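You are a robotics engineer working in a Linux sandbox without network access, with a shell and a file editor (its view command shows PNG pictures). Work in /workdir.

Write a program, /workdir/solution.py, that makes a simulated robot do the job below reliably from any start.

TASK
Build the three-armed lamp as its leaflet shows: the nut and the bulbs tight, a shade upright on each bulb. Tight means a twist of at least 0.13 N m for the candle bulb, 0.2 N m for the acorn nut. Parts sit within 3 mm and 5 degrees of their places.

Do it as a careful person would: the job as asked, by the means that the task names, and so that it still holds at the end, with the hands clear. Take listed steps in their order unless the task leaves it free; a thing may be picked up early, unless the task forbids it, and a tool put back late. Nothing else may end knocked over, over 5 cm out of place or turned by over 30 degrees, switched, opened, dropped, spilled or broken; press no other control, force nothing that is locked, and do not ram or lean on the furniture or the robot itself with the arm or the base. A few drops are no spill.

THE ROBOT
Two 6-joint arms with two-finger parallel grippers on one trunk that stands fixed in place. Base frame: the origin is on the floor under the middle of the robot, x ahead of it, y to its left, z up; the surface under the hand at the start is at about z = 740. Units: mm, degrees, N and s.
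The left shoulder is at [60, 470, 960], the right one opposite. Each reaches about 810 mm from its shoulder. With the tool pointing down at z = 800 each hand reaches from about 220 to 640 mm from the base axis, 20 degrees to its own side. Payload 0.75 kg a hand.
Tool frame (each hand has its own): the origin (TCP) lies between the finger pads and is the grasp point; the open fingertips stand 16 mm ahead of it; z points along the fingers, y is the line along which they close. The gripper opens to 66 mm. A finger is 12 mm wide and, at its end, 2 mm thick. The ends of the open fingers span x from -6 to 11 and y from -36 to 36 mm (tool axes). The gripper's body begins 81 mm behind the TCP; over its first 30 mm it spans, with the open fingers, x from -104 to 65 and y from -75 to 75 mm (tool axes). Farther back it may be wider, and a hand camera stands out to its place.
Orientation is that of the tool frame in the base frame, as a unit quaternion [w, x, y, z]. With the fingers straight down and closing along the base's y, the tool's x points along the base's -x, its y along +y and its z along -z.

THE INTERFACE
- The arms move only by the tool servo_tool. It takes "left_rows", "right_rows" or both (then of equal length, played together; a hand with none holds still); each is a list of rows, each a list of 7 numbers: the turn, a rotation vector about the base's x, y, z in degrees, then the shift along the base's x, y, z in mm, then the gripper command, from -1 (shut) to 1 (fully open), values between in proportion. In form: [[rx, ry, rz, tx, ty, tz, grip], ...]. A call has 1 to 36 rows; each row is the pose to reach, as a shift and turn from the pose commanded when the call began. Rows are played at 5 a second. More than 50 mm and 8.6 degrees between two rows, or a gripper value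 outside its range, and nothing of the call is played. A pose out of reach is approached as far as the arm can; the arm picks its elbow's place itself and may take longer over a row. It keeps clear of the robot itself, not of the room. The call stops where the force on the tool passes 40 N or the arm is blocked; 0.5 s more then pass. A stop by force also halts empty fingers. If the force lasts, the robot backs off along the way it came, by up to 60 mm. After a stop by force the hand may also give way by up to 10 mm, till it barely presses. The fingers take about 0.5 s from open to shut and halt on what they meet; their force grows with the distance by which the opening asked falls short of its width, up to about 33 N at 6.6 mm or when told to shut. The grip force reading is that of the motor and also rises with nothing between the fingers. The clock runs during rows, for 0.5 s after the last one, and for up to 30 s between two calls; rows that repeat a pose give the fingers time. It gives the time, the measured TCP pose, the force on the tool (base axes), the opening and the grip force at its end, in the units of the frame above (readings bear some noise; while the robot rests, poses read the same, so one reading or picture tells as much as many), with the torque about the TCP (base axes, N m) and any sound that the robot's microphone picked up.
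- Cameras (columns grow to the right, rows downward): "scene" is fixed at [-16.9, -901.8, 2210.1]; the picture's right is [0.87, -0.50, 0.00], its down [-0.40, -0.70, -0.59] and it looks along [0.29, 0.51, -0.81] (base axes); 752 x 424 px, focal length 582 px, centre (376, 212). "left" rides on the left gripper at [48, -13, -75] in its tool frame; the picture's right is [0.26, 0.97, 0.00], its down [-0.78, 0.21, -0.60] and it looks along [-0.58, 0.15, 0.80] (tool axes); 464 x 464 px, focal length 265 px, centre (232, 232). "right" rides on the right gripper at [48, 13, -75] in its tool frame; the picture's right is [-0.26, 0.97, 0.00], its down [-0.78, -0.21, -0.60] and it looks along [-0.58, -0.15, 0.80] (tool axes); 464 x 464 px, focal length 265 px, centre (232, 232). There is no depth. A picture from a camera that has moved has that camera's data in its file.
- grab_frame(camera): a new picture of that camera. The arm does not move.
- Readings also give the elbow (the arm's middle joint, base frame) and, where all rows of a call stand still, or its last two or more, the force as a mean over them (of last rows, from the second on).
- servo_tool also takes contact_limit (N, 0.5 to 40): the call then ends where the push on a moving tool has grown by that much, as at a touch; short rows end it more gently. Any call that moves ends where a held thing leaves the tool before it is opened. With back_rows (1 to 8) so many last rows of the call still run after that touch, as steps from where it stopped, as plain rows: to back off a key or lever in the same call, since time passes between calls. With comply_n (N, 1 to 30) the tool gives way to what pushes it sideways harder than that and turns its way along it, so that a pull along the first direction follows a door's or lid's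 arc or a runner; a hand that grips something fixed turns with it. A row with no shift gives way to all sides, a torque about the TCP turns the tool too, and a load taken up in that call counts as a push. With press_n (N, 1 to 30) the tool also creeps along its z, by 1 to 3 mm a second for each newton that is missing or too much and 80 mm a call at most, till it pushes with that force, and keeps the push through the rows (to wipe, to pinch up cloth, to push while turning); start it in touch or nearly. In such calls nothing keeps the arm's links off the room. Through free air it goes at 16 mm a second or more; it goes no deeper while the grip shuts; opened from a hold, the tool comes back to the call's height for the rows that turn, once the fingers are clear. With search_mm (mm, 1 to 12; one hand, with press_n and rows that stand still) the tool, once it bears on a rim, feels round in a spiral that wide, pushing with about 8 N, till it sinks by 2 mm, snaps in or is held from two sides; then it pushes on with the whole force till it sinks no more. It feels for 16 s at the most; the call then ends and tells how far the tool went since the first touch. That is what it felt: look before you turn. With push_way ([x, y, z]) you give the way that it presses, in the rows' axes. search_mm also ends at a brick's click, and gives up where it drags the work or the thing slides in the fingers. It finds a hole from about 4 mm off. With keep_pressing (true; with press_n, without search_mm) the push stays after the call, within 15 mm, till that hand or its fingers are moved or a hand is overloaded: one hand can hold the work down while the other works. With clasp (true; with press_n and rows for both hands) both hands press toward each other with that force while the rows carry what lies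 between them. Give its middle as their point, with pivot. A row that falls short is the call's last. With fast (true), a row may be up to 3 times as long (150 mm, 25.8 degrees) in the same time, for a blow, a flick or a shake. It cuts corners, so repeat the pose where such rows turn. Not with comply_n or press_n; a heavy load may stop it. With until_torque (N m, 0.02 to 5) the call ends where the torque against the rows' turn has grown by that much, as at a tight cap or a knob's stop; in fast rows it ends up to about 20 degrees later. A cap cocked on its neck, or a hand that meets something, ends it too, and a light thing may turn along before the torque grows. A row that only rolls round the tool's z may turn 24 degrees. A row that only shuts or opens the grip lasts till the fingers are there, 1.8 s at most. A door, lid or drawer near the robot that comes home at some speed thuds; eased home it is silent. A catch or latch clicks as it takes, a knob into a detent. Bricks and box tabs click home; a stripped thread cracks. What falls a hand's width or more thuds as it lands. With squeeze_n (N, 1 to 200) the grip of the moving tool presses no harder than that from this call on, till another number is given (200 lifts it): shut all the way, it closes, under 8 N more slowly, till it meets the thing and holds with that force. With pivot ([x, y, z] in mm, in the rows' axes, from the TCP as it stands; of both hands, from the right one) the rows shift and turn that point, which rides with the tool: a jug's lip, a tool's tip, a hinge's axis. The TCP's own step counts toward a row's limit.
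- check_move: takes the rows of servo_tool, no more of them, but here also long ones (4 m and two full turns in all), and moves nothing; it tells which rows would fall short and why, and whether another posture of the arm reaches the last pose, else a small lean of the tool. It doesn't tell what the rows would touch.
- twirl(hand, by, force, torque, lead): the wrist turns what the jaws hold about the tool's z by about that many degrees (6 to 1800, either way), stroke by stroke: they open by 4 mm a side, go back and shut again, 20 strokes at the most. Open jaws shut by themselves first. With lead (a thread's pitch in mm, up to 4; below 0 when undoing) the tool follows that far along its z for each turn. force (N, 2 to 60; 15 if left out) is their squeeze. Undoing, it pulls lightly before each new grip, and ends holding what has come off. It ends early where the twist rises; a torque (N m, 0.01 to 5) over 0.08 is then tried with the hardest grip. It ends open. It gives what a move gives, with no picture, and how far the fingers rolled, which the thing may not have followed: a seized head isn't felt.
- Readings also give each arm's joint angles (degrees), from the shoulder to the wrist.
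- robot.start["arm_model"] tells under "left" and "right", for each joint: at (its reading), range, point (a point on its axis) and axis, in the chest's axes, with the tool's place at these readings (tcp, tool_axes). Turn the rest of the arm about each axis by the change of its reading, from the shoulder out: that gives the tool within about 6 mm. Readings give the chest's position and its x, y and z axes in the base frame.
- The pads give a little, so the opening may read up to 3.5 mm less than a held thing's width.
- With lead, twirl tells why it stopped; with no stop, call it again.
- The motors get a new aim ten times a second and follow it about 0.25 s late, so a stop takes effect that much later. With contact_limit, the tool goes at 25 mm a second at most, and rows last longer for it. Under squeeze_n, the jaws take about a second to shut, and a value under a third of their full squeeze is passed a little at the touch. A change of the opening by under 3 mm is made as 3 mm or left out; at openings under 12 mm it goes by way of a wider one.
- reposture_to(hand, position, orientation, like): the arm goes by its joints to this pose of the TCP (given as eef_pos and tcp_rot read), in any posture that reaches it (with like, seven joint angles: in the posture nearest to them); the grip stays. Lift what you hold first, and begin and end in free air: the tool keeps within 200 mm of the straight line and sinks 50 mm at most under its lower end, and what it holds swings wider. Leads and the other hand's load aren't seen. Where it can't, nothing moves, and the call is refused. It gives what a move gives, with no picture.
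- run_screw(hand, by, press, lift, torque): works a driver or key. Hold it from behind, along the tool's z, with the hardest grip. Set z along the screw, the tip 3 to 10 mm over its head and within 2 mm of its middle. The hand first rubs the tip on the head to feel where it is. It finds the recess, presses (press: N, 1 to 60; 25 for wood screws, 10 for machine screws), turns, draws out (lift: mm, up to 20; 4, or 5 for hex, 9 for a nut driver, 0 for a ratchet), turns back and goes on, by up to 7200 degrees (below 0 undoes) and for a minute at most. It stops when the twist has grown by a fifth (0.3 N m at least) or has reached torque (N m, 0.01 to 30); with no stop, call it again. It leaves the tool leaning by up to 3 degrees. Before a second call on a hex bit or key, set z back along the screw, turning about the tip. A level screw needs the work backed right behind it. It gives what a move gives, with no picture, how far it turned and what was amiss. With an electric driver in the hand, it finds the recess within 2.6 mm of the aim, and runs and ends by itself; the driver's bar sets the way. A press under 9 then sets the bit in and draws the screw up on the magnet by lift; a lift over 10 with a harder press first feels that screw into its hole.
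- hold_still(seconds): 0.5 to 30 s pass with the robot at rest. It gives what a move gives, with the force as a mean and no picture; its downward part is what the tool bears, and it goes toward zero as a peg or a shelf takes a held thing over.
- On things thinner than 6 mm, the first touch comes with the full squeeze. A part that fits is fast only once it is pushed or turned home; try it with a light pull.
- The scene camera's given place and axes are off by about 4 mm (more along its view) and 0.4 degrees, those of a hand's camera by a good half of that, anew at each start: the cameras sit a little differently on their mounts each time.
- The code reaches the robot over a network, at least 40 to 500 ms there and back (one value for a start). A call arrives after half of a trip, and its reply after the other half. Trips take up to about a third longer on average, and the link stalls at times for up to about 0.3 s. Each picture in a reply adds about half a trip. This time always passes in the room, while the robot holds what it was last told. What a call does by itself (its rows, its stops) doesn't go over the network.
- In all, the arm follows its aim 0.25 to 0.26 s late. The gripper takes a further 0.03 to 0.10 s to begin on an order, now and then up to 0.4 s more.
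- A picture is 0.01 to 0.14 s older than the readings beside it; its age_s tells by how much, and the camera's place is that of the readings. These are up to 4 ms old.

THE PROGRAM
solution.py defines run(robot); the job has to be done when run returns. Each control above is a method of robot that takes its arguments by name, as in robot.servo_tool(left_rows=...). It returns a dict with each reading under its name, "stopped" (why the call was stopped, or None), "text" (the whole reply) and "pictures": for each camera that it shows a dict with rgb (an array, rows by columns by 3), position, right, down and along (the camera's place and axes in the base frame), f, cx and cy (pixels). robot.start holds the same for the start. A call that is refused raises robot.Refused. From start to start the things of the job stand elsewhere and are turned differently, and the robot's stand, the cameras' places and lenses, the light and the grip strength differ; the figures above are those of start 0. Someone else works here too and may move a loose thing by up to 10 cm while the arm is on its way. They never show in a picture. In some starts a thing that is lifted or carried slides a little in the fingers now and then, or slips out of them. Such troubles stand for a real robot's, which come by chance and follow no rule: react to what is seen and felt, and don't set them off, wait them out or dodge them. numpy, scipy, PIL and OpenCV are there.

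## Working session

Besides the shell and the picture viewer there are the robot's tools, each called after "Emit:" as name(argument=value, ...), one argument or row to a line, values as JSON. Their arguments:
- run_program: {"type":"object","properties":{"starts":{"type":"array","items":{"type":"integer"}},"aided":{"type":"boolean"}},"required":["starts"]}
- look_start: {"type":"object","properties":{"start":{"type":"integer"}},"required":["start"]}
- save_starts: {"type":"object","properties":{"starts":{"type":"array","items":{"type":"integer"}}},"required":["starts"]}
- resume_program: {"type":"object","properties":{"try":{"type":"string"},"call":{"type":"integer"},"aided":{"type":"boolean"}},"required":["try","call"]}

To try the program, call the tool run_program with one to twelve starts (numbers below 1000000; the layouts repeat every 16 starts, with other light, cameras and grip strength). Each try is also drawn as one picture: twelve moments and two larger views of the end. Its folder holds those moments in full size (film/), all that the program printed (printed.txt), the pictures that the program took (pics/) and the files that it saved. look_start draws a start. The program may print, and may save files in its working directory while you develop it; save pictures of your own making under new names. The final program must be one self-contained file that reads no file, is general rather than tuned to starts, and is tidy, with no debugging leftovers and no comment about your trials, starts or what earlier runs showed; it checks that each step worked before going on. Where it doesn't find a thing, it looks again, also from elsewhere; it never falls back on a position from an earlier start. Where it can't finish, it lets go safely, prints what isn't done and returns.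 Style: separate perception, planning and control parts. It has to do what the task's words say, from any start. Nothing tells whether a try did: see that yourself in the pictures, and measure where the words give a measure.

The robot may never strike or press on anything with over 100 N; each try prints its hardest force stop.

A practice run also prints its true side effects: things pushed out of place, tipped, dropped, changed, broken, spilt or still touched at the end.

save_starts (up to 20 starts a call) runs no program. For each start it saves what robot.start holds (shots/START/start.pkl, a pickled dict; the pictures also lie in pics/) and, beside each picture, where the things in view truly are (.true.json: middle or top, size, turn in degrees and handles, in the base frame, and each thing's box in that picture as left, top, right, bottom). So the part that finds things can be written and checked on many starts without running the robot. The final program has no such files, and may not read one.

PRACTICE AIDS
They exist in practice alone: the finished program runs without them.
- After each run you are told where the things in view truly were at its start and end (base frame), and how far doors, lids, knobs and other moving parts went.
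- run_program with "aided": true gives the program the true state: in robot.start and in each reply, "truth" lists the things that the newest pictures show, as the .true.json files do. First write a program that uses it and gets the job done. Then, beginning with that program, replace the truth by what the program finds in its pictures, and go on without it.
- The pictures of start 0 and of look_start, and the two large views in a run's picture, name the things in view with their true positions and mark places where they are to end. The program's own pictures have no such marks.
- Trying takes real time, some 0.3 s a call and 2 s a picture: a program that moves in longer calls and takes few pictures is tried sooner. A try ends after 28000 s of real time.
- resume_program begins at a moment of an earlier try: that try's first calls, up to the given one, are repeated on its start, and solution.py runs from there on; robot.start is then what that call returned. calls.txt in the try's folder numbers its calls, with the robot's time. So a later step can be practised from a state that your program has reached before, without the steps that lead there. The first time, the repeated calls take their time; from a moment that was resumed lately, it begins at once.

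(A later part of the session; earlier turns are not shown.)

```bash
cd /workdir && cat src/d_pictures.py src/e_fitting.py
```

```text
# ======================================================================================
# Perception: pictures, and where they were taken from
# ======================================================================================

def blur(image, sigma):
    return cv2.GaussianBlur(image, (0, 0), sigma)


def sample(image, uv):
    uv = uv.astype(np.float32)
    flat = uv.reshape(-1, uv.shape[-2], 2)
    values = cv2.remap(image, flat[..., 0], flat[..., 1], cv2.INTER_LINEAR, borderMode=cv2.BORDER_REPLICATE)
    return values.reshape(uv.shape[:-1] + image.shape[2:])


def ramp(values, zero, one):
    return np.clip((values - zero) / (one - zero), 0, 1)


def log_colour(rgb, sigma):
    """Log blue and red against green, and log green."""
    logs = np.log(blur(rgb.astype(np.float32), sigma) + 4)
    return logs[..., 2] - logs[..., 1], logs[..., 0] - logs[..., 1], logs[..., 1]


class Camera:
    """A hand camera: its seat on the tool, and the table's colour as it sees it."""

    def __init__(self, hand, kinematics):
        side = 1 if hand == "left" else -1
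        axes = frame([-0.5755, 0.1542 * side, 0.8032], [-0.7758, 0.2079 * side, -0.5958])
        self.hand, self.kinematics = hand, kinematics
        self.nominal = pose([47.6, -12.7 * side, -75.3], axes)
        self.mount = self.nominal.copy()
        self.colours = []

    def place(self, joints):
        return self.kinematics.tool(joints) @ self.mount

    def table_colour(self, rgb):
        blue, red, light = log_colour(rgb[::3, ::3], 0.7)
        table = (blue > 0.1) & (blue > red) & (light > 3.9)
        if table.mean() > 0.15 or not self.colours:
            self.colours.append([np.median(channel[table]) for channel in (blue, red, light)])
        return np.median(self.colours, 0)


class Picture:
    """A hand camera's picture with its pose, its colour classes and what the own fingers hide."""

    def __init__(self, camera, data, joints, opening):
        self.camera, self.rgb, self.opening = camera, data["rgb"], opening
        self.focal, self.centre = data["f"], np.array([data["cx"], data["cy"]]) - 0.5
        self.size = np.array(self.rgb.shape[1::-1])
        told = pose(data["position"], frame(data["along"], data["down"]))
        self.joints = camera.kinematics.nearest(told @ inverse(camera.nominal), joints, true=False)
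        if np.isnan(self.joints).any():
            self.joints = joints
        self.T = camera.place(self.joints)
        self.colour = blur(self.rgb.astype(np.float32), 0.6)
        self.classes = self._classify(camera.table_colour(self.rgb))
        self.fingers = self._finger_mask()

    @property
    def tool(self):
        return self.T @ inverse(self.camera.mount)

    def _classify(self, table):
        blue, red, light = (channel - level for channel, level in zip(log_colour(self.rgb, 0.8), table))
        plain = ramp(blue, -0.10, -0.16) * ramp(red, 0.22, 0.14)
        classes = np.zeros(self.rgb.shape[:2] + (6,), np.float32)
        classes[..., BRASS] = ramp(blue, -0.42, -0.62) * ramp(red, 0.75, 0.55)
        classes[..., DARK] = plain * ramp(blue, -0.42, -0.32) * ramp(light, -0.25, -0.55)
        classes[..., WHITE] = plain * ramp(blue, -0.50, -0.40) * ramp(light, -0.5, -0.1) * ramp(red, 0.09, 0.04)
        classes[..., RED] = ramp(red, 0.25, 0.45) * ramp(blue, -0.55, -0.35)
        classes[..., WOOD] = ramp(blue, -0.24, -0.34) * ramp(blue, -0.66, -0.52) * ramp(red, 0.25, 0.17)
        classes[..., CLOTH] = ramp(blue, -0.17, -0.10) * ramp(red, 0.16, 0.08) * ramp(light, -1.4, -1.0)
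        return classes

    def _finger_mask(self):
        mask = np.zeros(self.rgb.shape[:2], np.uint8)
        for corners in finger_hulls(self.opening):
            local = apply(inverse(self.camera.mount), corners)
            uv = local[:, :2] / np.maximum(local[:, 2:], 4) * self.focal + self.centre
            cv2.fillConvexPoly(mask, cv2.convexHull(np.round(uv).astype(np.int32)), 1)
        return cv2.dilate(mask, np.ones((9, 9), np.uint8)) > 0

    def project(self, points):
        """Pixels and depths."""
        local = (points - pos(self.T)) @ rot(self.T)
        return local[..., :2] / np.maximum(local[..., 2:], 1) * self.focal + self.centre, local[..., 2]

    def sees(self, points, margin=3):
        """Pixels of the points, and whether they are in the picture and clear of the fingers."""
        uv, depth = self.project(points)
        inside = (depth > 15) & (uv > margin).all(-1) & (uv < self.size - 1 - margin).all(-1)
        pixels = np.clip(uv + 0.5, 0, self.size - 1).astype(np.intp)
        return pixels, inside & ~self.fingers[pixels[..., 1], pixels[..., 0]]

    def rays(self, uv):
        return np.concatenate([(uv - self.centre) / self.focal, np.ones(uv.shape[:-1] + (1,))], -1) @ rot(self.T).T

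    def on_level(self, uv, height=TABLE_Z):
        rays = self.rays(uv)
        return pos(self.T) + rays * ((height - self.T[2, 3]) / rays[..., 2:])


class Grain:
    """The table's colour grain seen from straight above; it ties pictures to each other."""

    CORNER = np.array([150.0, -780.0])
    EXTENT = np.array([870.0, 1560.0])

    def __init__(self, cell, values, weights):
        self.cell, self.values, self.weights = cell, values, weights

    @classmethod
    def of(cls, picture, cell):
        f, (cx, cy) = picture.focal, picture.centre
        offset = np.append(cls.CORNER, TABLE_Z) - pos(picture.T)
        H = np.array([[f, 0, cx], [0, f, cy], [0, 0, 1]]) @ rot(picture.T).T @ np.column_stack([Y * cell, X * cell, offset])
        rows, columns = (cls.EXTENT / cell).astype(int)

        def flattened(image):
            return cv2.warpPerspective(image, H, (columns, rows), flags=cv2.INTER_LINEAR | cv2.WARP_INVERSE_MAP)

        table = (picture.classes[..., CLOTH] > 0.5) & (picture.colour[..., 2] < 250) & (picture.colour[..., 1] > 35)
        table = cv2.erode(cv2.morphologyEx(table.astype(np.uint8), cv2.MORPH_CLOSE, np.ones((3, 3))), np.ones((9, 9)))
        depth = (H[2, 0] * np.arange(columns) + H[2, 1] * np.arange(rows)[:, None] + H[2, 2]).astype(np.float32)
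        footprint = np.maximum(depth ** 2 / np.float32(f * -offset[2]), 0.8)
        mask = ((flattened(table.astype(np.float32)) > 0.99) & (depth > 10) & (footprint < 3.4)).astype(np.float32)
        tint = flattened(log_colour(picture.rgb, 0.9)[0]) * mask
        fine, coarse = (blur(tint, s) / (blur(mask, s) + 1e-4) for s in (1.0, 4.7))
        return cls(cell, (fine - coarse) * mask, mask / footprint ** 2)

    @classmethod
    def merged(cls, grains):
        weights = sum(g.weights for g in grains)
        return cls(grains[0].cell, sum(g.values * g.weights for g in grains) / (weights + 1e-6), weights)

    def matches(self, other, reach, half=13, step=17):
        """Pairs of table points, here and in the other grain, that look alike."""
        both = ((self.weights > 0) & (other.weights > 0)).astype(np.float32)
        if both[::8, ::8].sum() < 20:
            return np.zeros((0, 2, 3))
        r = int(np.ceil(reach / self.cell))
        wide = np.pad(other.values, r + half)
        filled = cv2.boxFilter(both, -1, (2 * half + 1,) * 2, borderType=cv2.BORDER_CONSTANT)
        pairs = []
        for i, j in np.argwhere(filled[half:-half:step, half:-half:step] > 0.72) * step + half:
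            patch = self.values[i - half:i + half + 1, j - half:j + half + 1]
            C = cv2.matchTemplate(wide[i:i + 2 * (r + half) + 1, j:j + 2 * (r + half) + 1], patch, cv2.TM_CCORR_NORMED)
            a, b = np.unravel_index(C.argmax(), C.shape)
            if C[a, b] < 0.6 or min(a, b) == 0 or max(a, b) == 2 * r:
                continue
            N = C[a - 1:a + 2, b - 1:b + 2].astype(float)
            skew = (N[0, 2] + N[2, 0] - N[0, 0] - N[2, 2]) / 4
            curve = np.array([[2 * N[1, 1] - N[0, 1] - N[2, 1], skew], [skew, 2 * N[1, 1] - N[1, 0] - N[1, 2]]])
            if np.linalg.eigvalsh(curve)[0] > 0.004:
                peak = np.linalg.solve(curve, [(N[2, 1] - N[0, 1]) / 2, (N[1, 2] - N[1, 0]) / 2])
                pairs.append([[i, j], np.array([i + a - r, j + b - r]) + peak])
        flat = np.reshape(pairs, (-1, 2, 2)) * self.cell + self.CORNER
        return np.concatenate([flat, np.full(flat.shape[:2] + (1,), TABLE_Z)], -1)


def ground_jacobian(picture, points):
    """How the table points under fixed pixels move with the camera's step."""
    levers = points - pos(picture.T)
    J = motion_jacobian(levers)
    return J[:, :2] - (levers[:, :2] / levers[:, 2:])[:, :, None] * J[:, 2:]


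class Calibration:
    """Finds the joints' zero offsets and the cameras' seats from pictures that share table grain."""

    PRIOR = np.array([1.0, 1.0, 1.0, 2.5, 4.0, 3.0, 0.3, 0.3, 0.3, 1.8, 1.8, 1.8])
    PLAY = np.array([0.07, 0.07, 0.07, 0.35, 0.35, 0.35])

    def __init__(self, cameras):
        self.cameras = cameras
        self.values = np.zeros((2, 12))
        self.grain = None

    def _adopt(self):
        for hand, values in zip(HANDS, self.values):
            camera = self.cameras[hand]
            camera.kinematics.offsets = values[:6].copy()
            camera.mount = nudged(camera.nominal, values[6:])

    def _prediction(self, picture):
        """The camera's pose by the joints, and how it changes with that hand's twelve values."""
        camera, steps = picture.camera, np.eye(6) * 0.01
        T = camera.place(picture.joints)
        varied = [camera.place(picture.joints + steps), camera.kinematics.tool(picture.joints) @ nudged(camera.mount, steps)]
        return T, difference(np.concatenate(varied), T).T / 0.01

    def _adjust(self, pictures, links, noise):
        count = 24 + 6 * len(pictures)
        for round_ in range(9):
            H, g = np.zeros((count, count)), np.zeros(count)
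            H[:24, :24] = np.diag(np.tile(self.PRIOR, 2) ** -2.0)
            g[:24] = H[:24, :24] @ self.values.ravel()

            def add(columns, J, residuals, weights):
                H[np.ix_(columns, columns)] += J.T @ (J * weights[:, None])
                g[columns] += J.T @ (residuals * weights)

            own = [24 + 6 * k + np.arange(6) for k in range(len(pictures))]
            for picture, columns in zip(pictures, own):
                T, J = self._prediction(picture)
                gap = difference(picture.T, T)
                shared = 12 * HANDS.index(picture.camera.hand) + np.arange(12)
                add(np.r_[columns, shared], np.hstack([np.eye(6), -J]), gap, 1 / (self.PLAY ** 2 + gap ** 2 / 6))
            scale = noise * max(1, 8 * 0.55 ** round_)
            for i, j, uv_i, uv_j in links:
                a, b = pictures[i].on_level(uv_i), pictures[j].on_level(uv_j)
                J = np.concatenate([ground_jacobian(pictures[i], (a + b) / 2), -ground_jacobian(pictures[j], (a + b) / 2)], 2)
                weights = 0.5 / (scale ** 2 + norm(a - b) ** 2)
                add(np.r_[own[i], own[j]], J.reshape(-1, 12), (a - b)[:, :2].ravel(), np.repeat(weights, 2))
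            step = -np.linalg.solve(H, g)
            self.values += step[:24].reshape(2, 12)
            self._adopt()
            for picture, columns in zip(pictures, own):
                picture.T = nudged(picture.T, step[columns])
        self.doubt = np.sqrt(np.diag(np.linalg.inv(H))[:24]).reshape(2, 12)

    def solve(self, pictures):
        passes = [(2.6, 65, 4.0), (1.5, 22, 1.5)] * (self.grain is None) + [(1.5, 6, 0.7), (1.5, 4, 0.6)]
        for cell, reach, noise in passes:
            grains = [Grain.of(picture, cell) for picture in pictures]
            links = []
            for i, j in itertools.combinations(range(len(pictures)), 2):
                pairs = grains[i].matches(grains[j], reach)
                if len(pairs) >= 3:
                    links.append((i, j, pictures[i].project(pairs[:, 0])[0], pictures[j].project(pairs[:, 1])[0]))
            self._adjust(pictures, links, noise)
        self.grain = Grain.merged([Grain.of(picture, 1.5) for picture in pictures])

    def register(self, picture):
        """Refine a picture's pose against the table's grain; returns how many patches agree."""
        pairs = Grain.of(picture, 1.5).matches(self.grain, 7)
        if len(pairs) < 5:
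            return 0
        uv, told = picture.project(pairs[:, 0])[0], picture.T
        for scale in (3, 1.5, 0.8, 0.6, 0.6):
            gaps = (picture.on_level(uv) - pairs[:, 1])[:, :2]
            J = ground_jacobian(picture, pairs[:, 1]).reshape(-1, 6)
            weights = np.repeat(1 / (scale ** 2 + norm(gaps) ** 2), 2)
            drift = difference(picture.T, told)
            prior = 1 / (2 * self.PLAY ** 2 + drift ** 2 / 6)
            H = J.T @ (J * weights[:, None]) + np.diag(prior)
            picture.T = nudged(picture.T, -np.linalg.solve(H, J.T @ (gaps.ravel() * weights) + prior * drift))
        return int((norm(gaps) < 1.2).sum())


# ======================================================================================
# Perception: fitting a shape's edges to pictures
# ======================================================================================

SIGHT_STEPS = np.cumsum(np.linspace(1.2, 5.5, 44)) + 0.8


def hidden(points, eye, things):
    """Which points the things hide from the eye."""
    sight = eye - points
    reach = np.minimum(SIGHT_STEPS, norm(sight)[:, None] - 10)
    samples = points[:, None] + unit(sight)[:, None] * reach[..., None]
    blocked = np.zeros(len(points), bool)
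    for thing in things:
        along = np.clip(dot(thing.middle - points, unit(sight)), 0, SIGHT_STEPS[-1])
        near = (norm(points + unit(sight) * along[:, None] - thing.middle) < thing.shape.radius) & ~blocked
        if near.any():
            blocked[near] = thing.distance(samples[near], 1).min(1) < -0.35
    return blocked


class Sighting:
    """The edges that a thing should show in one picture, and where the picture has them."""

    def __init__(self, thing, picture, others=(), carrier=np.eye(4)):
        self.picture, self.carrier = picture, carrier
        placed = Thing(thing.shape, carrier @ thing.T)
        eye = apply(inverse(placed.T), pos(picture.T)[None])[0]
        gap = max(1.5, 4.5 * norm(eye - thing.shape.middle) / picture.focal)
        columns = thing.shape.edges(eye, gap)
        points = apply(placed.T, columns[0])
        keep = picture.sees(points, 6)[1] & (points[:, 2] > TABLE_Z - 3)
        keep[keep] = ~hidden(points[keep], pos(picture.T), [placed, *others])
        self.points, self.tangents, self.outward, self.outline, self.materials = (c[keep] for c in columns)
        self.targets = self.normals = self.strength = None

    def search(self, T, reach):
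        """Look across each edge, up to `reach` pixels, for the step in colour that suits it best."""
        picture, T = self.picture, self.carrier @ T
        uv, along, out = (picture.project(apply(T, self.points + d))[0] for d in (0, self.tangents * 0.2, self.outward * 0.2))
        along = unit(along - uv)
        normals = along[:, ::-1] * [1, -1]
        normals *= np.where(dot(normals, out - uv) < 0, -1, 1)[:, None]
        offsets = np.arange(-2 * np.ceil(reach) - 6, 2 * np.ceil(reach) + 7) / 2
        lines = uv[:, None] + normals[:, None] * offsets[:, None]
        colour = sum(sample(picture.colour, lines + along[:, None] * s) for s in (-1.2, 0, 1.2)) / 3
        slope = norm(np.gradient(colour, axis=1)) * 2
        contrast = norm(np.gradient(np.log(colour + 12), axis=1)) * 2
        own = np.zeros(lines.shape[:2], np.float32)
        for material in np.unique(self.materials):
            rows = self.materials == material
            own[rows] = sample(np.ascontiguousarray(picture.classes[..., material]), lines[rows])
        inner, outer = np.roll(own, 4, 1), np.roll(own, -4, 1)
        score = contrast / (contrast + 0.12) * (0.25 + 0.75 * inner)
        score *= np.where(self.outline[:, None], 1 - 0.45 * outer, 0.8)
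        score *= (slope >= np.roll(slope, 1, 1)) & (slope > np.roll(slope, -1, 1)) & (np.abs(offsets) <= reach)
        best = np.clip((score * np.exp(-(offsets / reach) ** 2)).argmax(1), 1, len(offsets) - 2)
        rows = np.arange(len(uv))
        before, peak, after = (slope[rows, best + k] for k in (-1, 0, 1))
        found = offsets[best] + np.clip((after - before) / np.maximum(2 * peak - before - after, 1e-6), -1, 1) / 4
        self.normals, self.targets = normals, dot(uv, normals) + found
        self.strength = ramp(score[rows, best], 0.08, 0.4)

    def residuals(self, T):
        """Pixel gaps, and how they change as the edge points move."""
        picture = self.picture
        points = apply(self.carrier @ T, self.points)
        uv, depth = picture.project(points)
        slant = dot(self.normals, uv - picture.centre)[:, None]
        gradient = np.hstack([self.normals * picture.focal, -slant]) / np.maximum(depth, 1)[:, None] @ rot(picture.T).T
        return dot(uv, self.normals) - self.targets, gradient, points


class Fit:
    """A fitted pose, with the share of expected edges that were found and the pose's covariance."""

    def __init__(self, T, shares, counts, covariance):
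        self.T, self.shares, self.counts, self.covariance = T, np.array(shares), np.array(counts), covariance
        self.share = float(self.shares @ self.counts / max(self.counts.sum(), 1))


def fit_pose(thing, pictures, others=(), slack=(6.0, 6.0), reaches=(10, 6, 3.5, 2, 2), carriers=None):
    """Fit a thing to pictures. `slack` is the doubt in its turn and place: two or six numbers.

    With `carriers`, the thing's pose counts from a frame that stood at these poses for the pictures.
    """
    slack = np.repeat(slack, 6 // len(slack)) ** -2.0
    carriers = [np.eye(4)] * len(pictures) if carriers is None else carriers
    start, T = thing.T @ pose(thing.shape.middle), thing.T
    sightings, H = [], np.diag(slack)
    for stage, reach in enumerate(reaches):
        if stage % 2 == 0 and (stage < len(reaches) - 1 or not stage):
            sightings = [Sighting(Thing(thing.shape, T), p, others, c) for p, c in zip(pictures, carriers)]
        usable = [s for s in sightings if len(s.points) > 5]
        for sighting in usable:
            sighting.search(T, reach)
        for scale in (reach / 2.5, reach / 4, reach / 4):
            centred = T @ pose(thing.shape.middle)
            H, g = np.diag(slack), slack * difference(centred, start)
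            for s in usable:
                gaps, gradient, points = s.residuals(T)
                levers = apply(inverse(s.carrier), points) - pos(centred)
                J = np.einsum("ni,nij->nj", gradient @ rot(s.carrier), motion_jacobian(levers))
                weights = s.strength / (scale ** 2 + gaps ** 2) / 4
                H, g = H + J.T @ (J * weights[:, None]), g + J.T @ (gaps * weights)
            T = nudged(centred, -np.linalg.solve(H, g)) @ pose(-thing.shape.middle)
    shares = [float(np.mean(s.strength * ramp(np.abs(s.residuals(T)[0]), 1.6, 0.8))) if len(s.points) > 5 else 0.0
              for s in sightings]
    return Fit(T, shares, [len(s.points) for s in sightings], np.linalg.inv(H))
```

```bash
cd /workdir && cat dev/dv.py dev/models0.py dev/cal4.py dev/fitk3.py; cat e2.py xlib.py; python tt.py | head -150
```

```text
import sys;sys.path.insert(0,'/workdir')
from lib import *
import lib,pickle,time
from scipy.spatial import cKDTree
np.set_printoptions(precision=2,suppress=True,linewidth=170)
def load(run):
    L=pickle.load(open(f'/workdir/runs/{run}/log.pkl','rb'));Ts,vals=pickle.load(open(f'/workdir/runs/{run}/cal.pkl','rb'))
    cams={h:Camera(h,Kinematics(h)) for h in HANDS};c=Calibration(cams);c.values=vals;c._adopt()
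    P=[Picture(cams[l['hand']],l['pic'],l['q'],l.get('opening',66)) for l in L]
    for p,T in zip(P,Ts):p.T=T
    return L,P
def plane(p,T,x0,x1,z0,z1,s=4,grid=10):
    xs=np.arange(x0,x1,1/s);zs=np.arange(z1,z0,-1/s);xx,zz=np.meshgrid(xs,zs)
    uv=p.project(apply(T,np.stack([xx,0*xx,zz],-1).reshape(-1,3)))[0].reshape(*xx.shape,2).astype(np.float32)
    im=cv2.remap(p.rgb,uv[...,0],uv[...,1],cv2.INTER_CUBIC)
    for x in range(int(np.ceil(x0/grid))*grid,int(x1),grid):
        im[::4,int((x-x0)*s)]=(0,255,255);cv2.putText(im,str(x),(int((x-x0)*s)-6,10),0,0.35,(0,255,0))
    for z in range(int(np.floor(z1/grid))*grid,int(z0),-grid):
        im[int((z1-z)*s),::4]=(0,255,255);cv2.putText(im,str(z),(0,int((z1-z)*s)+4),0,0.35,(0,255,0))
    return im
def facing(p,c):
    d=unit((np.array(c)-pos(p.T))*[1,1,0]);return pose(c,frame(Z,d))
def sheet(ims,cols,out='/workdir/v/a.png'):
    h=max(i.shape[0] for i in ims);w=max(i.shape[1] for i in ims);W=np.zeros((((len(ims)+cols-1)//cols)*h,cols*w,3),np.uint8)
    for k,i in enumerate(ims):W[(k//cols)*h:(k//cols)*h+i.shape[0],(k%cols)*w:(k%cols)*w+i.shape[1]]=i
    cv2.imwrite(out,W[...,::-1])
def overlay(p,things,size=400,focus=None,radius=None,others=(),label=''):
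    focus=things[0].middle if focus is None else focus;radius=radius or things[0].shape.radius
    c,d=p.project(np.array(focus));h=np.clip(radius/max(d,20)*p.focal*1.1,15,232);s=-size/2/h
    M=np.array([[s,0,size/2-s*c[0]],[0,s,size/2-s*c[1]]]);im=cv2.warpAffine(p.rgb,M,(size,size),flags=cv2.INTER_CUBIC)
    for t in things:
        S=Sighting(t,p,[o for o in [*things,*others] if o is not t])
        if len(S.points)<2:continue
        S.search(t.T,2);r=S.residuals(t.T)[0];ok=(abs(r)<1)&(S.strength>0.4)
        for (u,v),k in zip(p.project(apply(t.T,S.points))[0]*s+M[:,2],ok):cv2.circle(im,(int(u*8),int(v*8)),9,(0,255,0) if k else (255,0,0),-1,cv2.LINE_AA,3)
    cv2.putText(im,label,(2,12),0,0.45,(255,255,0))
    return im
def fit_shape(make,par,insts,reaches=(5,3,2,1.5,1.5),sig=3.0,fixed=()):
    """insts: list of [T, pictures, slack6]"""
    names=[k for k in par if k not in fixed];p0=dict(par);n=len(names)
    for reach in reaches:
        sh=make(**par);var=[make(**{**par,k:par[k]+0.01}) for k in names];N=n+6*len(insts)
        rows=[]
        for a,(T,pics,slack) in enumerate(insts):
            for p in pics:
                S=Sighting(Thing(sh,T),p)
                if len(S.points)<6:continue
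                S.search(T,reach);r,gr,pts=S.residuals(T);J=np.zeros((len(r),N))
                J[:,n+6*a:n+6*a+6]=np.einsum('ni,nij->nj',gr,motion_jacobian(pts-pos(T)))
                eye=apply(inverse(T),pos(p.T)[None])[0];gap=max(1.5,4.5*norm(eye-sh.middle)/p.focal)
                for k,v in enumerate(var):
                    q=v.edges(eye,gap)[0];d,i=cKDTree(q).query(S.points);dv=(q[i]-S.points)*(d<0.1)[:,None]/0.01
                    J[:,k]=dot(gr,dv@rot(T).T)
                rows.append((J,r,S.strength))
        J,r,st=(np.concatenate(x) for x in zip(*rows));x=np.zeros(N)
        pw=np.r_[np.full(n,sig**-2.),np.concatenate([np.array(i[2],float)**-2 for i in insts])]
        off=np.r_[[par[k]-p0[k] for k in names],np.zeros(N-n)]
        for it in range(6):
            e=r+J@x;w=st/((reach/3.5)**2+e**2)/4;H=J.T@(J*w[:,None])+np.diag(pw);x=x-np.linalg.solve(H,J.T@(w*e)+pw*(x+off))
        for k,name in enumerate(names):par[name]+=x[k]
        for a,i in enumerate(insts):i[0]=nudged(i[0],x[n+6*a:n+6*a+6])
    sd=np.sqrt(np.diag(np.linalg.inv(H)))
    print(', '.join(f'{k}={par[k]:.2f}({s:.2f})' for k,s in zip(names,sd)),'inl',round(float(np.mean((abs(e)<1)*st)),2))
    for i in insts:print('  ',pos(i[0]),turn_vector(rot(i[0])))
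    return make(**par)
import inspect
defs=lambda f:{k:float(v.default) for k,v in inspect.signature(f).parameters.items()}
def near_pics(P,c,dmax=230,n=12):
    o=[(norm(pos(p.T)-c),i) for i,p in enumerate(P) if p.sees(np.array([c],float),40)[1][0] and norm(pos(p.T)-c)<dmax]
    return [i for d,i in sorted(o)[:n]]
from dev.dv import *
def arm(pw=5,pl=20,pc=4,pz=2,bx0=-6.5,bx1=15.5,by=6.5,bh=15,tz=8,x1=28,x2=35.4,z2=3.4,x3=43.5,z3=-18,x4=51.6,z4=-25.3,x5=80.7,z5=-25,x6=90,z6=-15.3,tr=4.2,hx=90,zp0=1,zp1=6,zp2=9.5,rp=23,rh=10.3,ri=7.2,zh=57):
    return Shape('arm',[Turned(BRASS,[(0,-pl),(pc,-pl),(pw,-pl+pz),(pw,0),(0,0)],square=(0,0)),block(BRASS,[bx0,-by,0],[bx1,by,bh]),
      Tube(BRASS,[(bx1,tz),(x1,tz),(x2,z2),(x3,z3),(x4,z4),(x5,z5),(x6,z6),(hx,zp0)],tr),
      Turned(BRASS,[(0,zp0),(5,zp0),(rp,zp1),(rp,zp2),(0,zp2)],pose([hx,0,0])),Turned(DARK,[(rh,zp2),(rh,zh),(ri,zh),(ri,zh-18),(0,zh-18)],pose([hx,0,0]))])
def nut(r0=11,r1=12.3,z1=4,r2=13,z2=17,r3=9,z3=27,r4=1.5,h=36,ri=4.5):return Shape('s',[Turned(BRASS,[(0,14),(ri,14),(ri,0),(r0,0),(r1,z1),(r2,z2),(r3,z3),(r4,h),(0,h)])])
def cover(R=26,h0=6.,r1=16,z1=12.5,r2=7,h=16,ri=4.8,R0=26.):return Shape('c',[Turned(BRASS,[(ri,0),(R0,0),(R,h0),(r1,z1),(r2,h),(ri,h),(ri,0)])])
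def bulb(r0=4,rc=6.8,z0=3,zc=19,r1=8.5,z1=22,r2=14,z2=31,r3=17.3,z3=42,r4=16.5,z4=53,r5=12.5,z5=68,r6=7,z6=82,r7=2.5,h=90):
    return Shape('b',[Turned(WHITE,[(0,0),(r0,0),(rc,z0),(rc,zc),(r1,z1),(r2,z2),(r3,z3),(r4,z4),(r5,z5),(r6,z6),(r7,h),(0,h)])])
def shade(rb=52,hb=3.5,r0=51,r1=29.3,rt=29.5,ht=71.5,h=75,ri=25.3):
    return Shape('s',[Turned(RED,[(r0,hb),(r1,ht)]),Turned(WOOD,[(rb-3,0),(rb,0),(rb,hb)]),Turned(WOOD,[(rt,ht),(rt,h),(ri,h),(ri,ht)])])
def score(sh,T,pics):
    s=0
    for p in pics:
        px,ok=p.sees(apply(T,sh.points));s+=(p.classes[px[:,1],px[:,0],sh.materials]*ok).mean()
    return s
def search(sh,c,Rs,pics,n=3):
    Ts=[pose(c,R)@pose(-sh.middle) for R in Rs];Ts.sort(key=lambda T:-score(sh,T,pics))
    return max((fit_pose(Thing(sh,T),pics,slack=(15,10),reaches=(20,12,8,5,3,2,2)) for T in Ts[:n]),key=lambda f:f.share)
import sys;sys.path.insert(0,'.')
from lib import *
import pickle,time
np.set_printoptions(precision=2,suppress=True,linewidth=170)
L=pickle.load(open('runs/004_start4/log.pkl','rb'))
cams={h:Camera(h,Kinematics(h)) for h in HANDS}
P=[Picture(cams[l['hand']],l['pic'],l['q'],66) for l in L]
c=Calibration(cams);t=time.time();c.solve(P);print(time.time()-t);print(c.values,'\n',c.doubt)
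E=np.array([difference(p.T,p.camera.place(p.joints)) for p in P]);print(np.sqrt((E**2).mean(0)),np.median(abs(E),0))
pickle.dump(([p.T for p in P],c.values),open('runs/004_start4/cal.pkl','wb'))
from dev.dv import *
from scipy.optimize import least_squares
D=[d for d in pickle.load(open(sys.argv[1],'rb')) if d[3]>=8]
def fk(h,q,v):
    k=Kinematics(h);k.offsets=v['off'];k.UPPER=k.UPPER+[v['len'][0],0,v['len'][1]];k.FORE=k.FORE+v['len'][2];k.shoulder=k.shoulder+v['base']
    def U(q):
        e,w,T=Kinematics(h).links(q);return (0.4*e[:,2]+0.45*(e[:,2]+w[:,2])+0.9*(w[:,2]+90*T[:,2,2]-15*T[:,2,0]))*9.81/1000
    g=np.stack([-(U(q+0.01*e)-U(q-0.01*e))/0.02*57.3 for e in np.eye(6)],1)
    T=k.tool(q+g*v['sag'])
    T=pose(k.shoulder,turn([*v['btilt'],0]))@pose(-k.shoulder)@T
    return T@nudged(Camera(h,k).nominal,v['mount'])
SZ=dict(off=(6,4),mount=(6,np.array([.3,.3,.3,2,2,2])),len=(3,5),base=(3,8),sag=(6,1),btilt=(2,1))
def run(use,scale=None):
    def un(x):
        o={};i=4
        for h in HANDS:
            o[h]={}
            for k,(n,s) in SZ.items():
                o[h][k]=x[i:i+n]*s if k in use else np.zeros(n);i+=n
        return o
    def res(x):
        o=un(x);r=[]
        for h in HANDS:
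            q=np.array([d[1] for d in D if d[0]==h]);T=np.array([d[2] for d in D if d[0]==h]);s=x[0]/100
            T=pose([450+x[1],x[2],740],about(Z,x[3]))@pose((pos(T)-[450,0,740])*(1+s),rot(T))
            r.append(difference(T,fk(h,q,o[h]))/[.07,.07,.07,.35,.35,.35])
        return np.r_[np.vstack(r).ravel(),x[4:],x[1:3]/20]
    x=np.zeros(4+2*sum(n for n,s in SZ.values()));r=least_squares(res,x,loss='soft_l1');o=un(r.x)
    print(use,'cost',round(r.cost,1),'sim',r.x[:4])
    for h in HANDS:print('   ',{k:o[h][k] for k in use})
for use in(['off','mount'],['off','mount','sag'],['off','mount','len'],['off','mount','base'],['off','mount','btilt'],list(SZ)):run(use)
HAND=np.array([[0,33,16],[0,-33,16],[0,0,16],[0,45,-30],[0,-45,-30]]+[[a,b,c] for a in(-104,-20,65) for b in(-75,0,75) for c in(-81,-111)]+[[0,0,-200]],float)
def clear(things,p,R,m=12):
    P=p+HAND@R.T
    if P[:,2].min()<755: return False
    for t in things:
        c=t['centre'];r=max(t['size'][:2])/2+m
        if t['tilt']>20: r=max(t['size'])/2+m
        if ((np.hypot(P[:,0]-c[0],P[:,1]-c[1])<r)&(P[:,2]<t['foot_top_z'][1]+m)).any(): return False
    if ((P[:,0]>690+(P[:,2]-740)*0.6)&(P[:,2]<1010)&(abs(P[:,1])<300)).any(): return False
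    return True
def okq(q): return q is not None and (q>LIM[:,0]+4).all() and (q<LIM[:,1]-4).all() and q[2]>20 and q[4]>12
def curq(x,h):
    q=ik(h,*x.cmd[h]);m=np.delete(x.last[h+'_joint angles'],2)
    return q if q is not None and abs(q-m).max()<8 else m
def jmove(x,h,q1,things):
    q0=curq(x,h)
    def path(a,b): return all(clear(things,*fk(h,a+(b-a)*t),5) for t in np.linspace(0,1,20))
    way=[q0,q1]
    if not path(q0,q1):
        for up in(40,80,120,160):
            mid=[]
            for q in(q0,q1):
                p,R=fk(h,q)
                for back in (0,30,60,90):
                    m=ik(h,p+[0,0,up]-back*unit([p[0]-60,p[1]-470*SIDE[h],0]),R)
                    if okq(m):break
                mid.append(m)
            if okq(mid[0]) and okq(mid[1]) and path(q0,mid[0]) and path(mid[0],mid[1]) and path(mid[1],q1): way=[q0,*mid,q1];break
        else: return False
    poses=[]
    for a,b in zip(way,way[1:]):
        for n in range(1,200):
            ps=[fk(h,a+(b-a)*k/n) for k in range(n+1)]
            if all(np.linalg.norm(u[0]-v[0])<40 and np.linalg.norm(rv(u[1]@v[1].T))<8 for u,v in zip(ps,ps[1:])):break
        poses+=ps[1:]
    poses.append(poses[-1])
    while poses:
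        ch,poses=poses[:36],poses[36:];p0,R0=x.cmd[h]
        x.last=x.r.servo_tool(**{h+'_rows':[[*map(float,rv(R@R0.T)),*map(float,p-p0),x.grip[h]] for p,R in ch]});x.cmd[h]=ch[-1]
        if x.last['stopped']:print('STOP',x.last['stopped']);x.cmd[h]=x.pose(h);return False
    pm,Rm=x.pose(h)
    if np.linalg.norm(pm-x.cmd[h][0])>20: print('off',pm-x.cmd[h][0],q0,q1,x.last[h+'_joint angles'],[l for l in x.last['text'].split('\n') if not l.startswith(('left_','right_','chest'))]);x.cmd[h]=x.pose(h)
    return True
def shoot(x,h,tag):
    o=x.r.grab_frame(camera=h);pic=o['pictures'][h]
    x.log.append(dict(tag=tag,hand=h,pic=pic,q=np.delete(x.last[h+'_joint angles'],2),pose=x.pose(h),cmd=x.cmd[h],F=x.last[h+'_contact_force'],T=x.last[h+'_torque'],truth=o.get('truth')))
def views(x,h,target,dists,els,azs,things,tag):
    n=0
    for el,dist in zip(els,dists):
      for az in azs:
        a=-np.array([np.cos(np.radians(el))*np.cos(np.radians(az)),np.cos(np.radians(el))*np.sin(np.radians(az)),np.sin(np.radians(el))])
        best=None;q0=curq(x,h)
        for dd in(dist,dist+25,dist+50):
          for roll in range(0,360,15):
            dn=unit(np.cross(a,[0.3,1,0]));dn=RV(a*roll)@dn;Rc=np.array([np.cross(dn,a),dn,a]).T@RV([-10,0,0])
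            R=Rc@x.cam[h][1].T;p=np.array(target)-a*dd-R@x.cam[h][0];q=ik(h,p,R)
            if okq(q) and clear(things,p,R) and abs(q[3])<100:
                c=np.abs(q-q0).max()*0.3+abs(q[3])+40*(1+R[2,2])
                if best is None or c<best[0]:best=(c,q)
          if best:break
        if best and jmove(x,h,best[1],things):shoot(x,h,tag);n+=1
    print(tag,n,x.last['clock'])
def run(robot):
    x=X(robot);things=robot.start['truth']
    T=lambda n:[np.array(t['centre']) for t in things if t['name']==n]
    jmove(x,'right',ik('right',[300,-560,1050],DOWN),things)
    A=range(0,360,45)
    views(x,'left',T('lamp column')[0]+[0,0,35],[130,150,170],[75,45,15],A,things,'column')
    for k,c in enumerate(T('lamp arm')): views(x,'left',c,[140,150],[70,30],A,things,f'arm{k}')
    views(x,'left',T('candle bulb')[0],[120,130],[80,40],range(0,360,90),things,'bulb')
    views(x,'left',T('column cover')[0],[120,130],[80,30],range(0,360,90),things,'cover')
    views(x,'left',[360,300,760],[200],[70],range(0,360,90),things,'brack')
    jmove(x,'left',ik('left',[300,560,1050],DOWN),things)
    views(x,'right',T('acorn nut')[0],[120,125],[80,25],A,things,'nut')
    views(x,'right',T('candle sleeve')[0],[130,130],[85,30],range(0,360,90),things,'sleeve')
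    views(x,'right',T('small red shade')[0],[150,160,170],[85,55,20],range(0,360,90),things,'shade')
    x.save()
import numpy as np, pickle, time
from scipy.spatial.transform import Rotation as Rot
def quatR(q): return Rot.from_quat([q[1],q[2],q[3],q[0]]).as_matrix()
def rv(R): return Rot.from_matrix(R).as_rotvec(degrees=True)
def RV(v): return Rot.from_rotvec(v,degrees=True).as_matrix()
def unit(v): v=np.asarray(v,float); return v/np.linalg.norm(v)
DOWN=np.diag([-1.,1,-1])
class X:
    def __init__(s,robot):
        s.r=robot; s.last=robot.start; s.grip={'left':1.,'right':1.}; s.log=[]
        s.cmd={h:s.pose(h) for h in('left','right')}
        s.cam={}
        for h in('left','right'):
            p,R=s.pose(h); c=robot.start['pictures'][h]
            s.cam[h]=(R.T@(np.array(c['position'])-p),R.T@np.array([c['right'],c['down'],c['along']]).T)
    def pose(s,h): return np.array(s.last[h+'_eef_pos']),quatR(s.last[h+'_tcp_rot'])
    def move(s,h,p,R=None,grip=None,step=35,astep=7,hold=1,**kw):
        p0,R0=s.cmd[h]
        if R is None:R=R0
        if grip is not None:s.grip[h]=grip
        d=np.array(p)-p0; r=rv(R@R0.T)
        n=int(max(1,np.ceil(np.linalg.norm(d)/step),np.ceil(np.linalg.norm(r)/astep)))
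        if n+hold>36:
            s.move(h,p0+d/2,RV(r/2)@R0,None,step,astep,0,**kw); return s.move(h,p,R,None,step,astep,hold,**kw)
        rows=[[*(r*min(k,n)/n),*(d*min(k,n)/n),s.grip[h]] for k in range(1,n+1+hold)]
        t=time.time()
        o=s.r.servo_tool(**{h+'_rows':[[float(x) for x in r_] for r_ in rows]},**kw); s.last=o
        s.cmd[h]=(np.array(p,float),R)
        pm,Rm=s.pose(h)
        print('move',h,np.round(p),'err',np.round(pm-p,1),np.round(rv(Rm@R.T),1),'F',o[h+'_contact_force'],'q',o[h+'_joint angles'],o['stopped'],'pics',list(o.get('pictures',{})),'t',o['clock'],round(time.time()-t,1))
        return o
    def look(s,h,target,direction,dist,up=(1,0,0)):
        a=unit(direction); dn=unit(np.array(up)-a*(a@np.array(up))); Rc=np.array([np.cross(dn,a),dn,a]).T
        R=Rc@s.cam[h][1].T; p=np.array(target)-a*dist-R@s.cam[h][0]
        return s.move(h,p,R)
    def snap(s,c,tag=''):
        o=s.r.grab_frame(camera=c); s.log.append((tag,c,o)); return o
    def save(s): pickle.dump(s.log,open('log.pkl','wb'))
== start 0
  L [369.7, 194.3, 1023.5] [-0.007, 0.003, 1.0, 0.006] R [316.7, -157.7, 1042.5] cam [ -16.9 -901.8 2210.1] 582.5 265.1 265.1 [0.0, -0.1, 959.9]
    acorn nut [577, -14, 753] yaw 85 tilt 90 
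    candle bulb [293, 332, 757] yaw -178 tilt 96 
    candle bulb [359, 187, 757] yaw -37 tilt 103 
    candle bulb [382, 61, 757] yaw -60 tilt 103 
    candle sleeve [296, 211, 764] yaw -42 tilt 0 
    candle sleeve [456, -384, 764] yaw 7 tilt 0 
    candle sleeve [497, -339, 764] yaw -107 tilt 0 
    column cover [392, -29, 748] yaw -32 tilt 0 
    lamp arm [530, 464, 783] yaw -55 tilt 4 
    lamp arm [576, 317, 805] yaw 88 tilt 1 
    lamp arm [685, 353, 764] yaw -56 tilt 60 
    lamp column [606, 124, 807] yaw -113 tilt 0 
    sleeve board [370, -185, 753] yaw -90 tilt 0 
    small red shade [494, -183, 778] yaw -180 tilt 0 
    small red shade [623, -115, 778] yaw -82 tilt 0 
    small red shade [629, -294, 778] yaw 100 tilt 0 
== start 1
  L [361.4, 667.9, 955.9] [-0.011, -0.002, 1.0, -0.008] R [311.3, -168.1, 1089.7] cam [ 129.6  618.2 1758.1] 348.8 265.1 265.1 [-0.1, -0.3, 960.0]
    acorn nut [643, 126, 753] yaw -116 tilt 90 
    candle bulb [311, 360, 757] yaw -27 tilt 103 
    candle bulb [388, 503, 757] yaw 140 tilt 103 
    candle bulb [422, 173, 757] yaw -72 tilt 103 
    candle sleeve [316, -235, 764] yaw 45 tilt 0 
    candle sleeve [364, -337, 764] yaw 42 tilt 0 
    candle sleeve [464, -120, 764] yaw -47 tilt 0 
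    column cover [359, 71, 748] yaw 79 tilt 0 
    lamp arm [528, 184, 783] yaw -24 tilt 4 
    lamp arm [580, 317, 805] yaw 97 tilt 1 
    lamp arm [759, 443, 756] yaw -34 tilt 105 
    lamp column [505, 13, 807] yaw -94 tilt 0 
    sleeve board [370, -185, 753] yaw -90 tilt 0 
    small red shade [489, -287, 778] yaw -90 tilt 0 
    small red shade [540, -443, 778] yaw 126 tilt 0 
    small red shade [642, -167, 778] yaw -176 tilt 0 
== start 2
  L [340.3, 94.5, 1038.7] [-0.007, 0.003, 1.0, 0.01] R [342.9, -238.1, 1037.8] cam [ -18.   554.2 1667.2] 361.6 265.1 265.1 [-0.1, -0.0, 960.2]
    acorn nut [414, -171, 753] yaw 115 tilt 90 
    candle bulb [292, 468, 757] yaw -121 tilt 103 
    candle bulb [370, 126, 757] yaw 52 tilt 103 
    candle bulb [466, 159, 757] yaw 109 tilt 103 
    candle sleeve [347, -149, 764] yaw -77 tilt 0 
    candle sleeve [358, -228, 764] yaw 19 tilt 0 
    candle sleeve [417, -371, 764] yaw -25 tilt 0 
    column cover [217, 12, 748] yaw -135 tilt 0 
    lamp arm [391, 282, 805] yaw 97 tilt 1 
    lamp arm [457, 290, 805] yaw 97 tilt 1 
    lamp arm [489, 397, 763] yaw -111 tilt 123 
    lamp column [520, 12, 807] yaw 90 tilt 0 
    sleeve board [270, -235, 753] yaw -90 tilt 0 
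    small red shade [308, -436, 778] yaw -155 tilt 0 
    small red shade [352, -25, 778] yaw -36 tilt 0 
    small red shade [566, -372, 778] yaw -6 tilt 0 
== start 3
  L [347.6, 62.3, 1009.8] [-0.006, 0.002, 1.0, 0.01] R [313.6, -162.9, 1062.4] cam [ 156.9  487.5 1699.9] 381.3 265.1 265.1 [0.1, -0.1, 960.1]
    acorn nut [529, 199, 753] yaw 162 tilt 90 
    candle bulb [303, 177, 757] yaw 122 tilt 103 
    candle bulb [303, 262, 757] yaw 149 tilt 96 
    candle bulb [484, 473, 757] yaw 2 tilt 103 
    candle sleeve [300, -165, 764] yaw -40 tilt 0 
    candle sleeve [312, -278, 764] yaw -43 tilt 0 
    candle sleeve [361, -221, 753] yaw 100 tilt 90 
    column cover [506, -104, 748] yaw 51 tilt 0 
    lamp arm [413, 127, 757] yaw 8 tilt 90 
    lamp arm [436, 28, 783] yaw 79 tilt 4 
    lamp arm [652, 392, 773] yaw -94 tilt 42 
    lamp column [591, 63, 807] yaw 172 tilt 0 
    sleeve board [411, -202, 753] yaw -81 tilt 0 
    small red shade [484, -372, 778] yaw 18 tilt 0 
    small red shade [633, -342, 778] yaw 180 tilt 0 
    small red shade [662, -156, 778] yaw -25 tilt 0 
== start 4
  L [342.6, 85.6, 1004.5] [-0.007, 0.002, 1.0, 0.008] R [365.2, -201.5, 1007.3] cam [-190.6 -876.8 2240.3] 582.5 265.1 265.1 [0.2, -0.0, 960.1]
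    acorn nut [312, -58, 753] yaw -46 tilt 90 
    arm rack [476, 314, 767] yaw 88 tilt 0 
    candle bulb [221, 84, 757] yaw -149 tilt 103 
    candle bulb [318, 166, 757] yaw 119 tilt 103 
    candle bulb [562, 99, 757] yaw 11 tilt 103 
    candle sleeve [291, -350, 764] yaw -16 tilt 0 
    candle sleeve [489, -224, 764] yaw -72 tilt 0 
    column cover [307, 63, 748] yaw -99 tilt 0 
    lamp arm [394, 426, 756] yaw 31 tilt 105 
    lamp arm [502, 182, 783] yaw 162 tilt 4 
    lamp arm [630, 300, 763] yaw 103 tilt 62 
    lamp column [420, 50, 807] yaw -90 tilt 0 
    sleeve board [270, -185, 753] yaw -90 tilt 0 
    small red shade [393, -239, 778] yaw -87 tilt 0 
    small red shade [474, -107, 778] yaw -7 tilt 0 
    small red shade [614, -303, 778] yaw -119 tilt 0 
== start 5
  L [271.9, 100.5, 1070.4] [-0.005, 0.002, 1.0, 0.01] R [357.0, -216.9, 1058.9] cam [ 199.1  741.7 1610.4] 388.3 265.1 265.1 [0.1, 0.1, 960.0]
    acorn nut [446, -68, 753] yaw -37 tilt 90 
    candle bulb [316, 305, 757] yaw -125 tilt 103 
    candle bulb [363, 193, 757] yaw -79 tilt 103 
    candle bulb [627, 161, 757] yaw -66 tilt 103 
    candle sleeve [390, -324, 764] yaw 154 tilt 0 
    candle sleeve [569, -274, 764] yaw -145 tilt 0 
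    candle sleeve [617, 20, 764] yaw 120 tilt 0 
    column cover [443, -146, 748] yaw 130 tilt 0 
    lamp arm [415, 491, 783] yaw -160 tilt 4 
    lamp arm [508, 343, 805] yaw 70 tilt 1 
    lamp arm [570, 320, 805] yaw 70 tilt 1 
    lamp column [466, 77, 807] yaw 178 tilt 0 
    sleeve board [370, -185, 753] yaw -90 tilt 0 
    small red shade [480, -250, 778] yaw -90 tilt 0 
    small red shade [609, -153, 778] yaw 13 tilt 0 
    small red shade [682, -345, 778] yaw -16 tilt 0 
== start 6
  L [332.0, 121.6, 990.4] [-0.007, 0.002, 1.0, 0.01] R [260.0, -126.2, 1071.5] cam [ 339.8  761.1 1655. ] 356.1 265.1 265.1 [0.0, -0.1, 960.0]
    acorn nut [452, 99, 753] yaw 52 tilt 90 
    candle bulb [303, 407, 757] yaw 64 tilt 103 
    candle bulb [521, 584, 757] yaw 156 tilt 103 
    candle bulb [533, 327, 757] yaw 127 tilt 103 
    candle sleeve [306, -45, 764] yaw -67 tilt 0 
    candle sleeve [430, -94, 764] yaw 35 tilt 0 
    candle sleeve [459, 215, 764] yaw -132 tilt 0 
    column cover [444, 283, 748] yaw 170 tilt 0 
    lamp arm [334, 262, 783] yaw -132 tilt 4 
    lamp arm [531, 454, 800] yaw 107 tilt 5 
    lamp arm [618, 477, 771] yaw -120 tilt 105 
    lamp column [607, 159, 807] yaw -166 tilt 0 
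    sleeve board [370, -85, 753] yaw -90 tilt 0 
    small red shade [447, -332, 778] yaw 6 tilt 0 
    small red shade [545, -24, 778] yaw 17 tilt 0 
    small red shade [625, -245, 778] yaw -104 tilt 0 
== start 7
  L [340.2, 92.4, 1003.8] [-0.007, 0.002, 1.0, 0.009] R [312.7, -164.8, 1059.1] cam [ 117.9  565.6 1686.8] 348.9 265.1 265.1 [-0.0, -0.0, 959.9]
    acorn nut [493, -127, 753] yaw -97 tilt 90 
    candle bulb [429, 42, 757] yaw -111 tilt 103 
    candle bulb [502, 477, 757] yaw -166 tilt 103 
    candle bulb [635, 438, 757] yaw -139 tilt 103 
    candle sleeve [314, -197, 764] yaw -29 tilt 0 
    candle sleeve [354, -54, 764] yaw 130 tilt 0 
    candle sleeve [419, -138, 776] yaw -50 tilt 0 
    column cover [473, 166, 748] yaw -123 tilt 0 
    lamp arm [317, 470, 783] yaw 80 tilt 4 
    lamp arm [477, 148, 758] yaw 0 tilt 105 
    lamp arm [719, 385, 756] yaw 134 tilt 105 
    lamp column [611, 57, 807] yaw -88 tilt 0 
    sleeve board [397, -119, 753] yaw -93 tilt 0 
    small red shade [418, -382, 778] yaw -15 tilt 0 
    small red shade [606, -375, 778] yaw -167 tilt 0 
    small red shade [613, -195, 778] yaw -100 tilt 0 
== start 8
  L [339.6, 98.6, 1022.5] [-0.007, 0.002, 1.0, 0.009] R [365.2, -201.4, 1008.7] cam [-104.1 -692.8 1905.9] 582.5 265.1 265.1 [0.0, 0.2, 960.1]
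    acorn nut [343, -18, 753] yaw -97 tilt 90 
    candle bulb [409, 415, 757] yaw 35 tilt 103 
    candle bulb [570, 411, 757] yaw -34 tilt 103 
    candle bulb [635, -3, 757] yaw 174 tilt 103 
```

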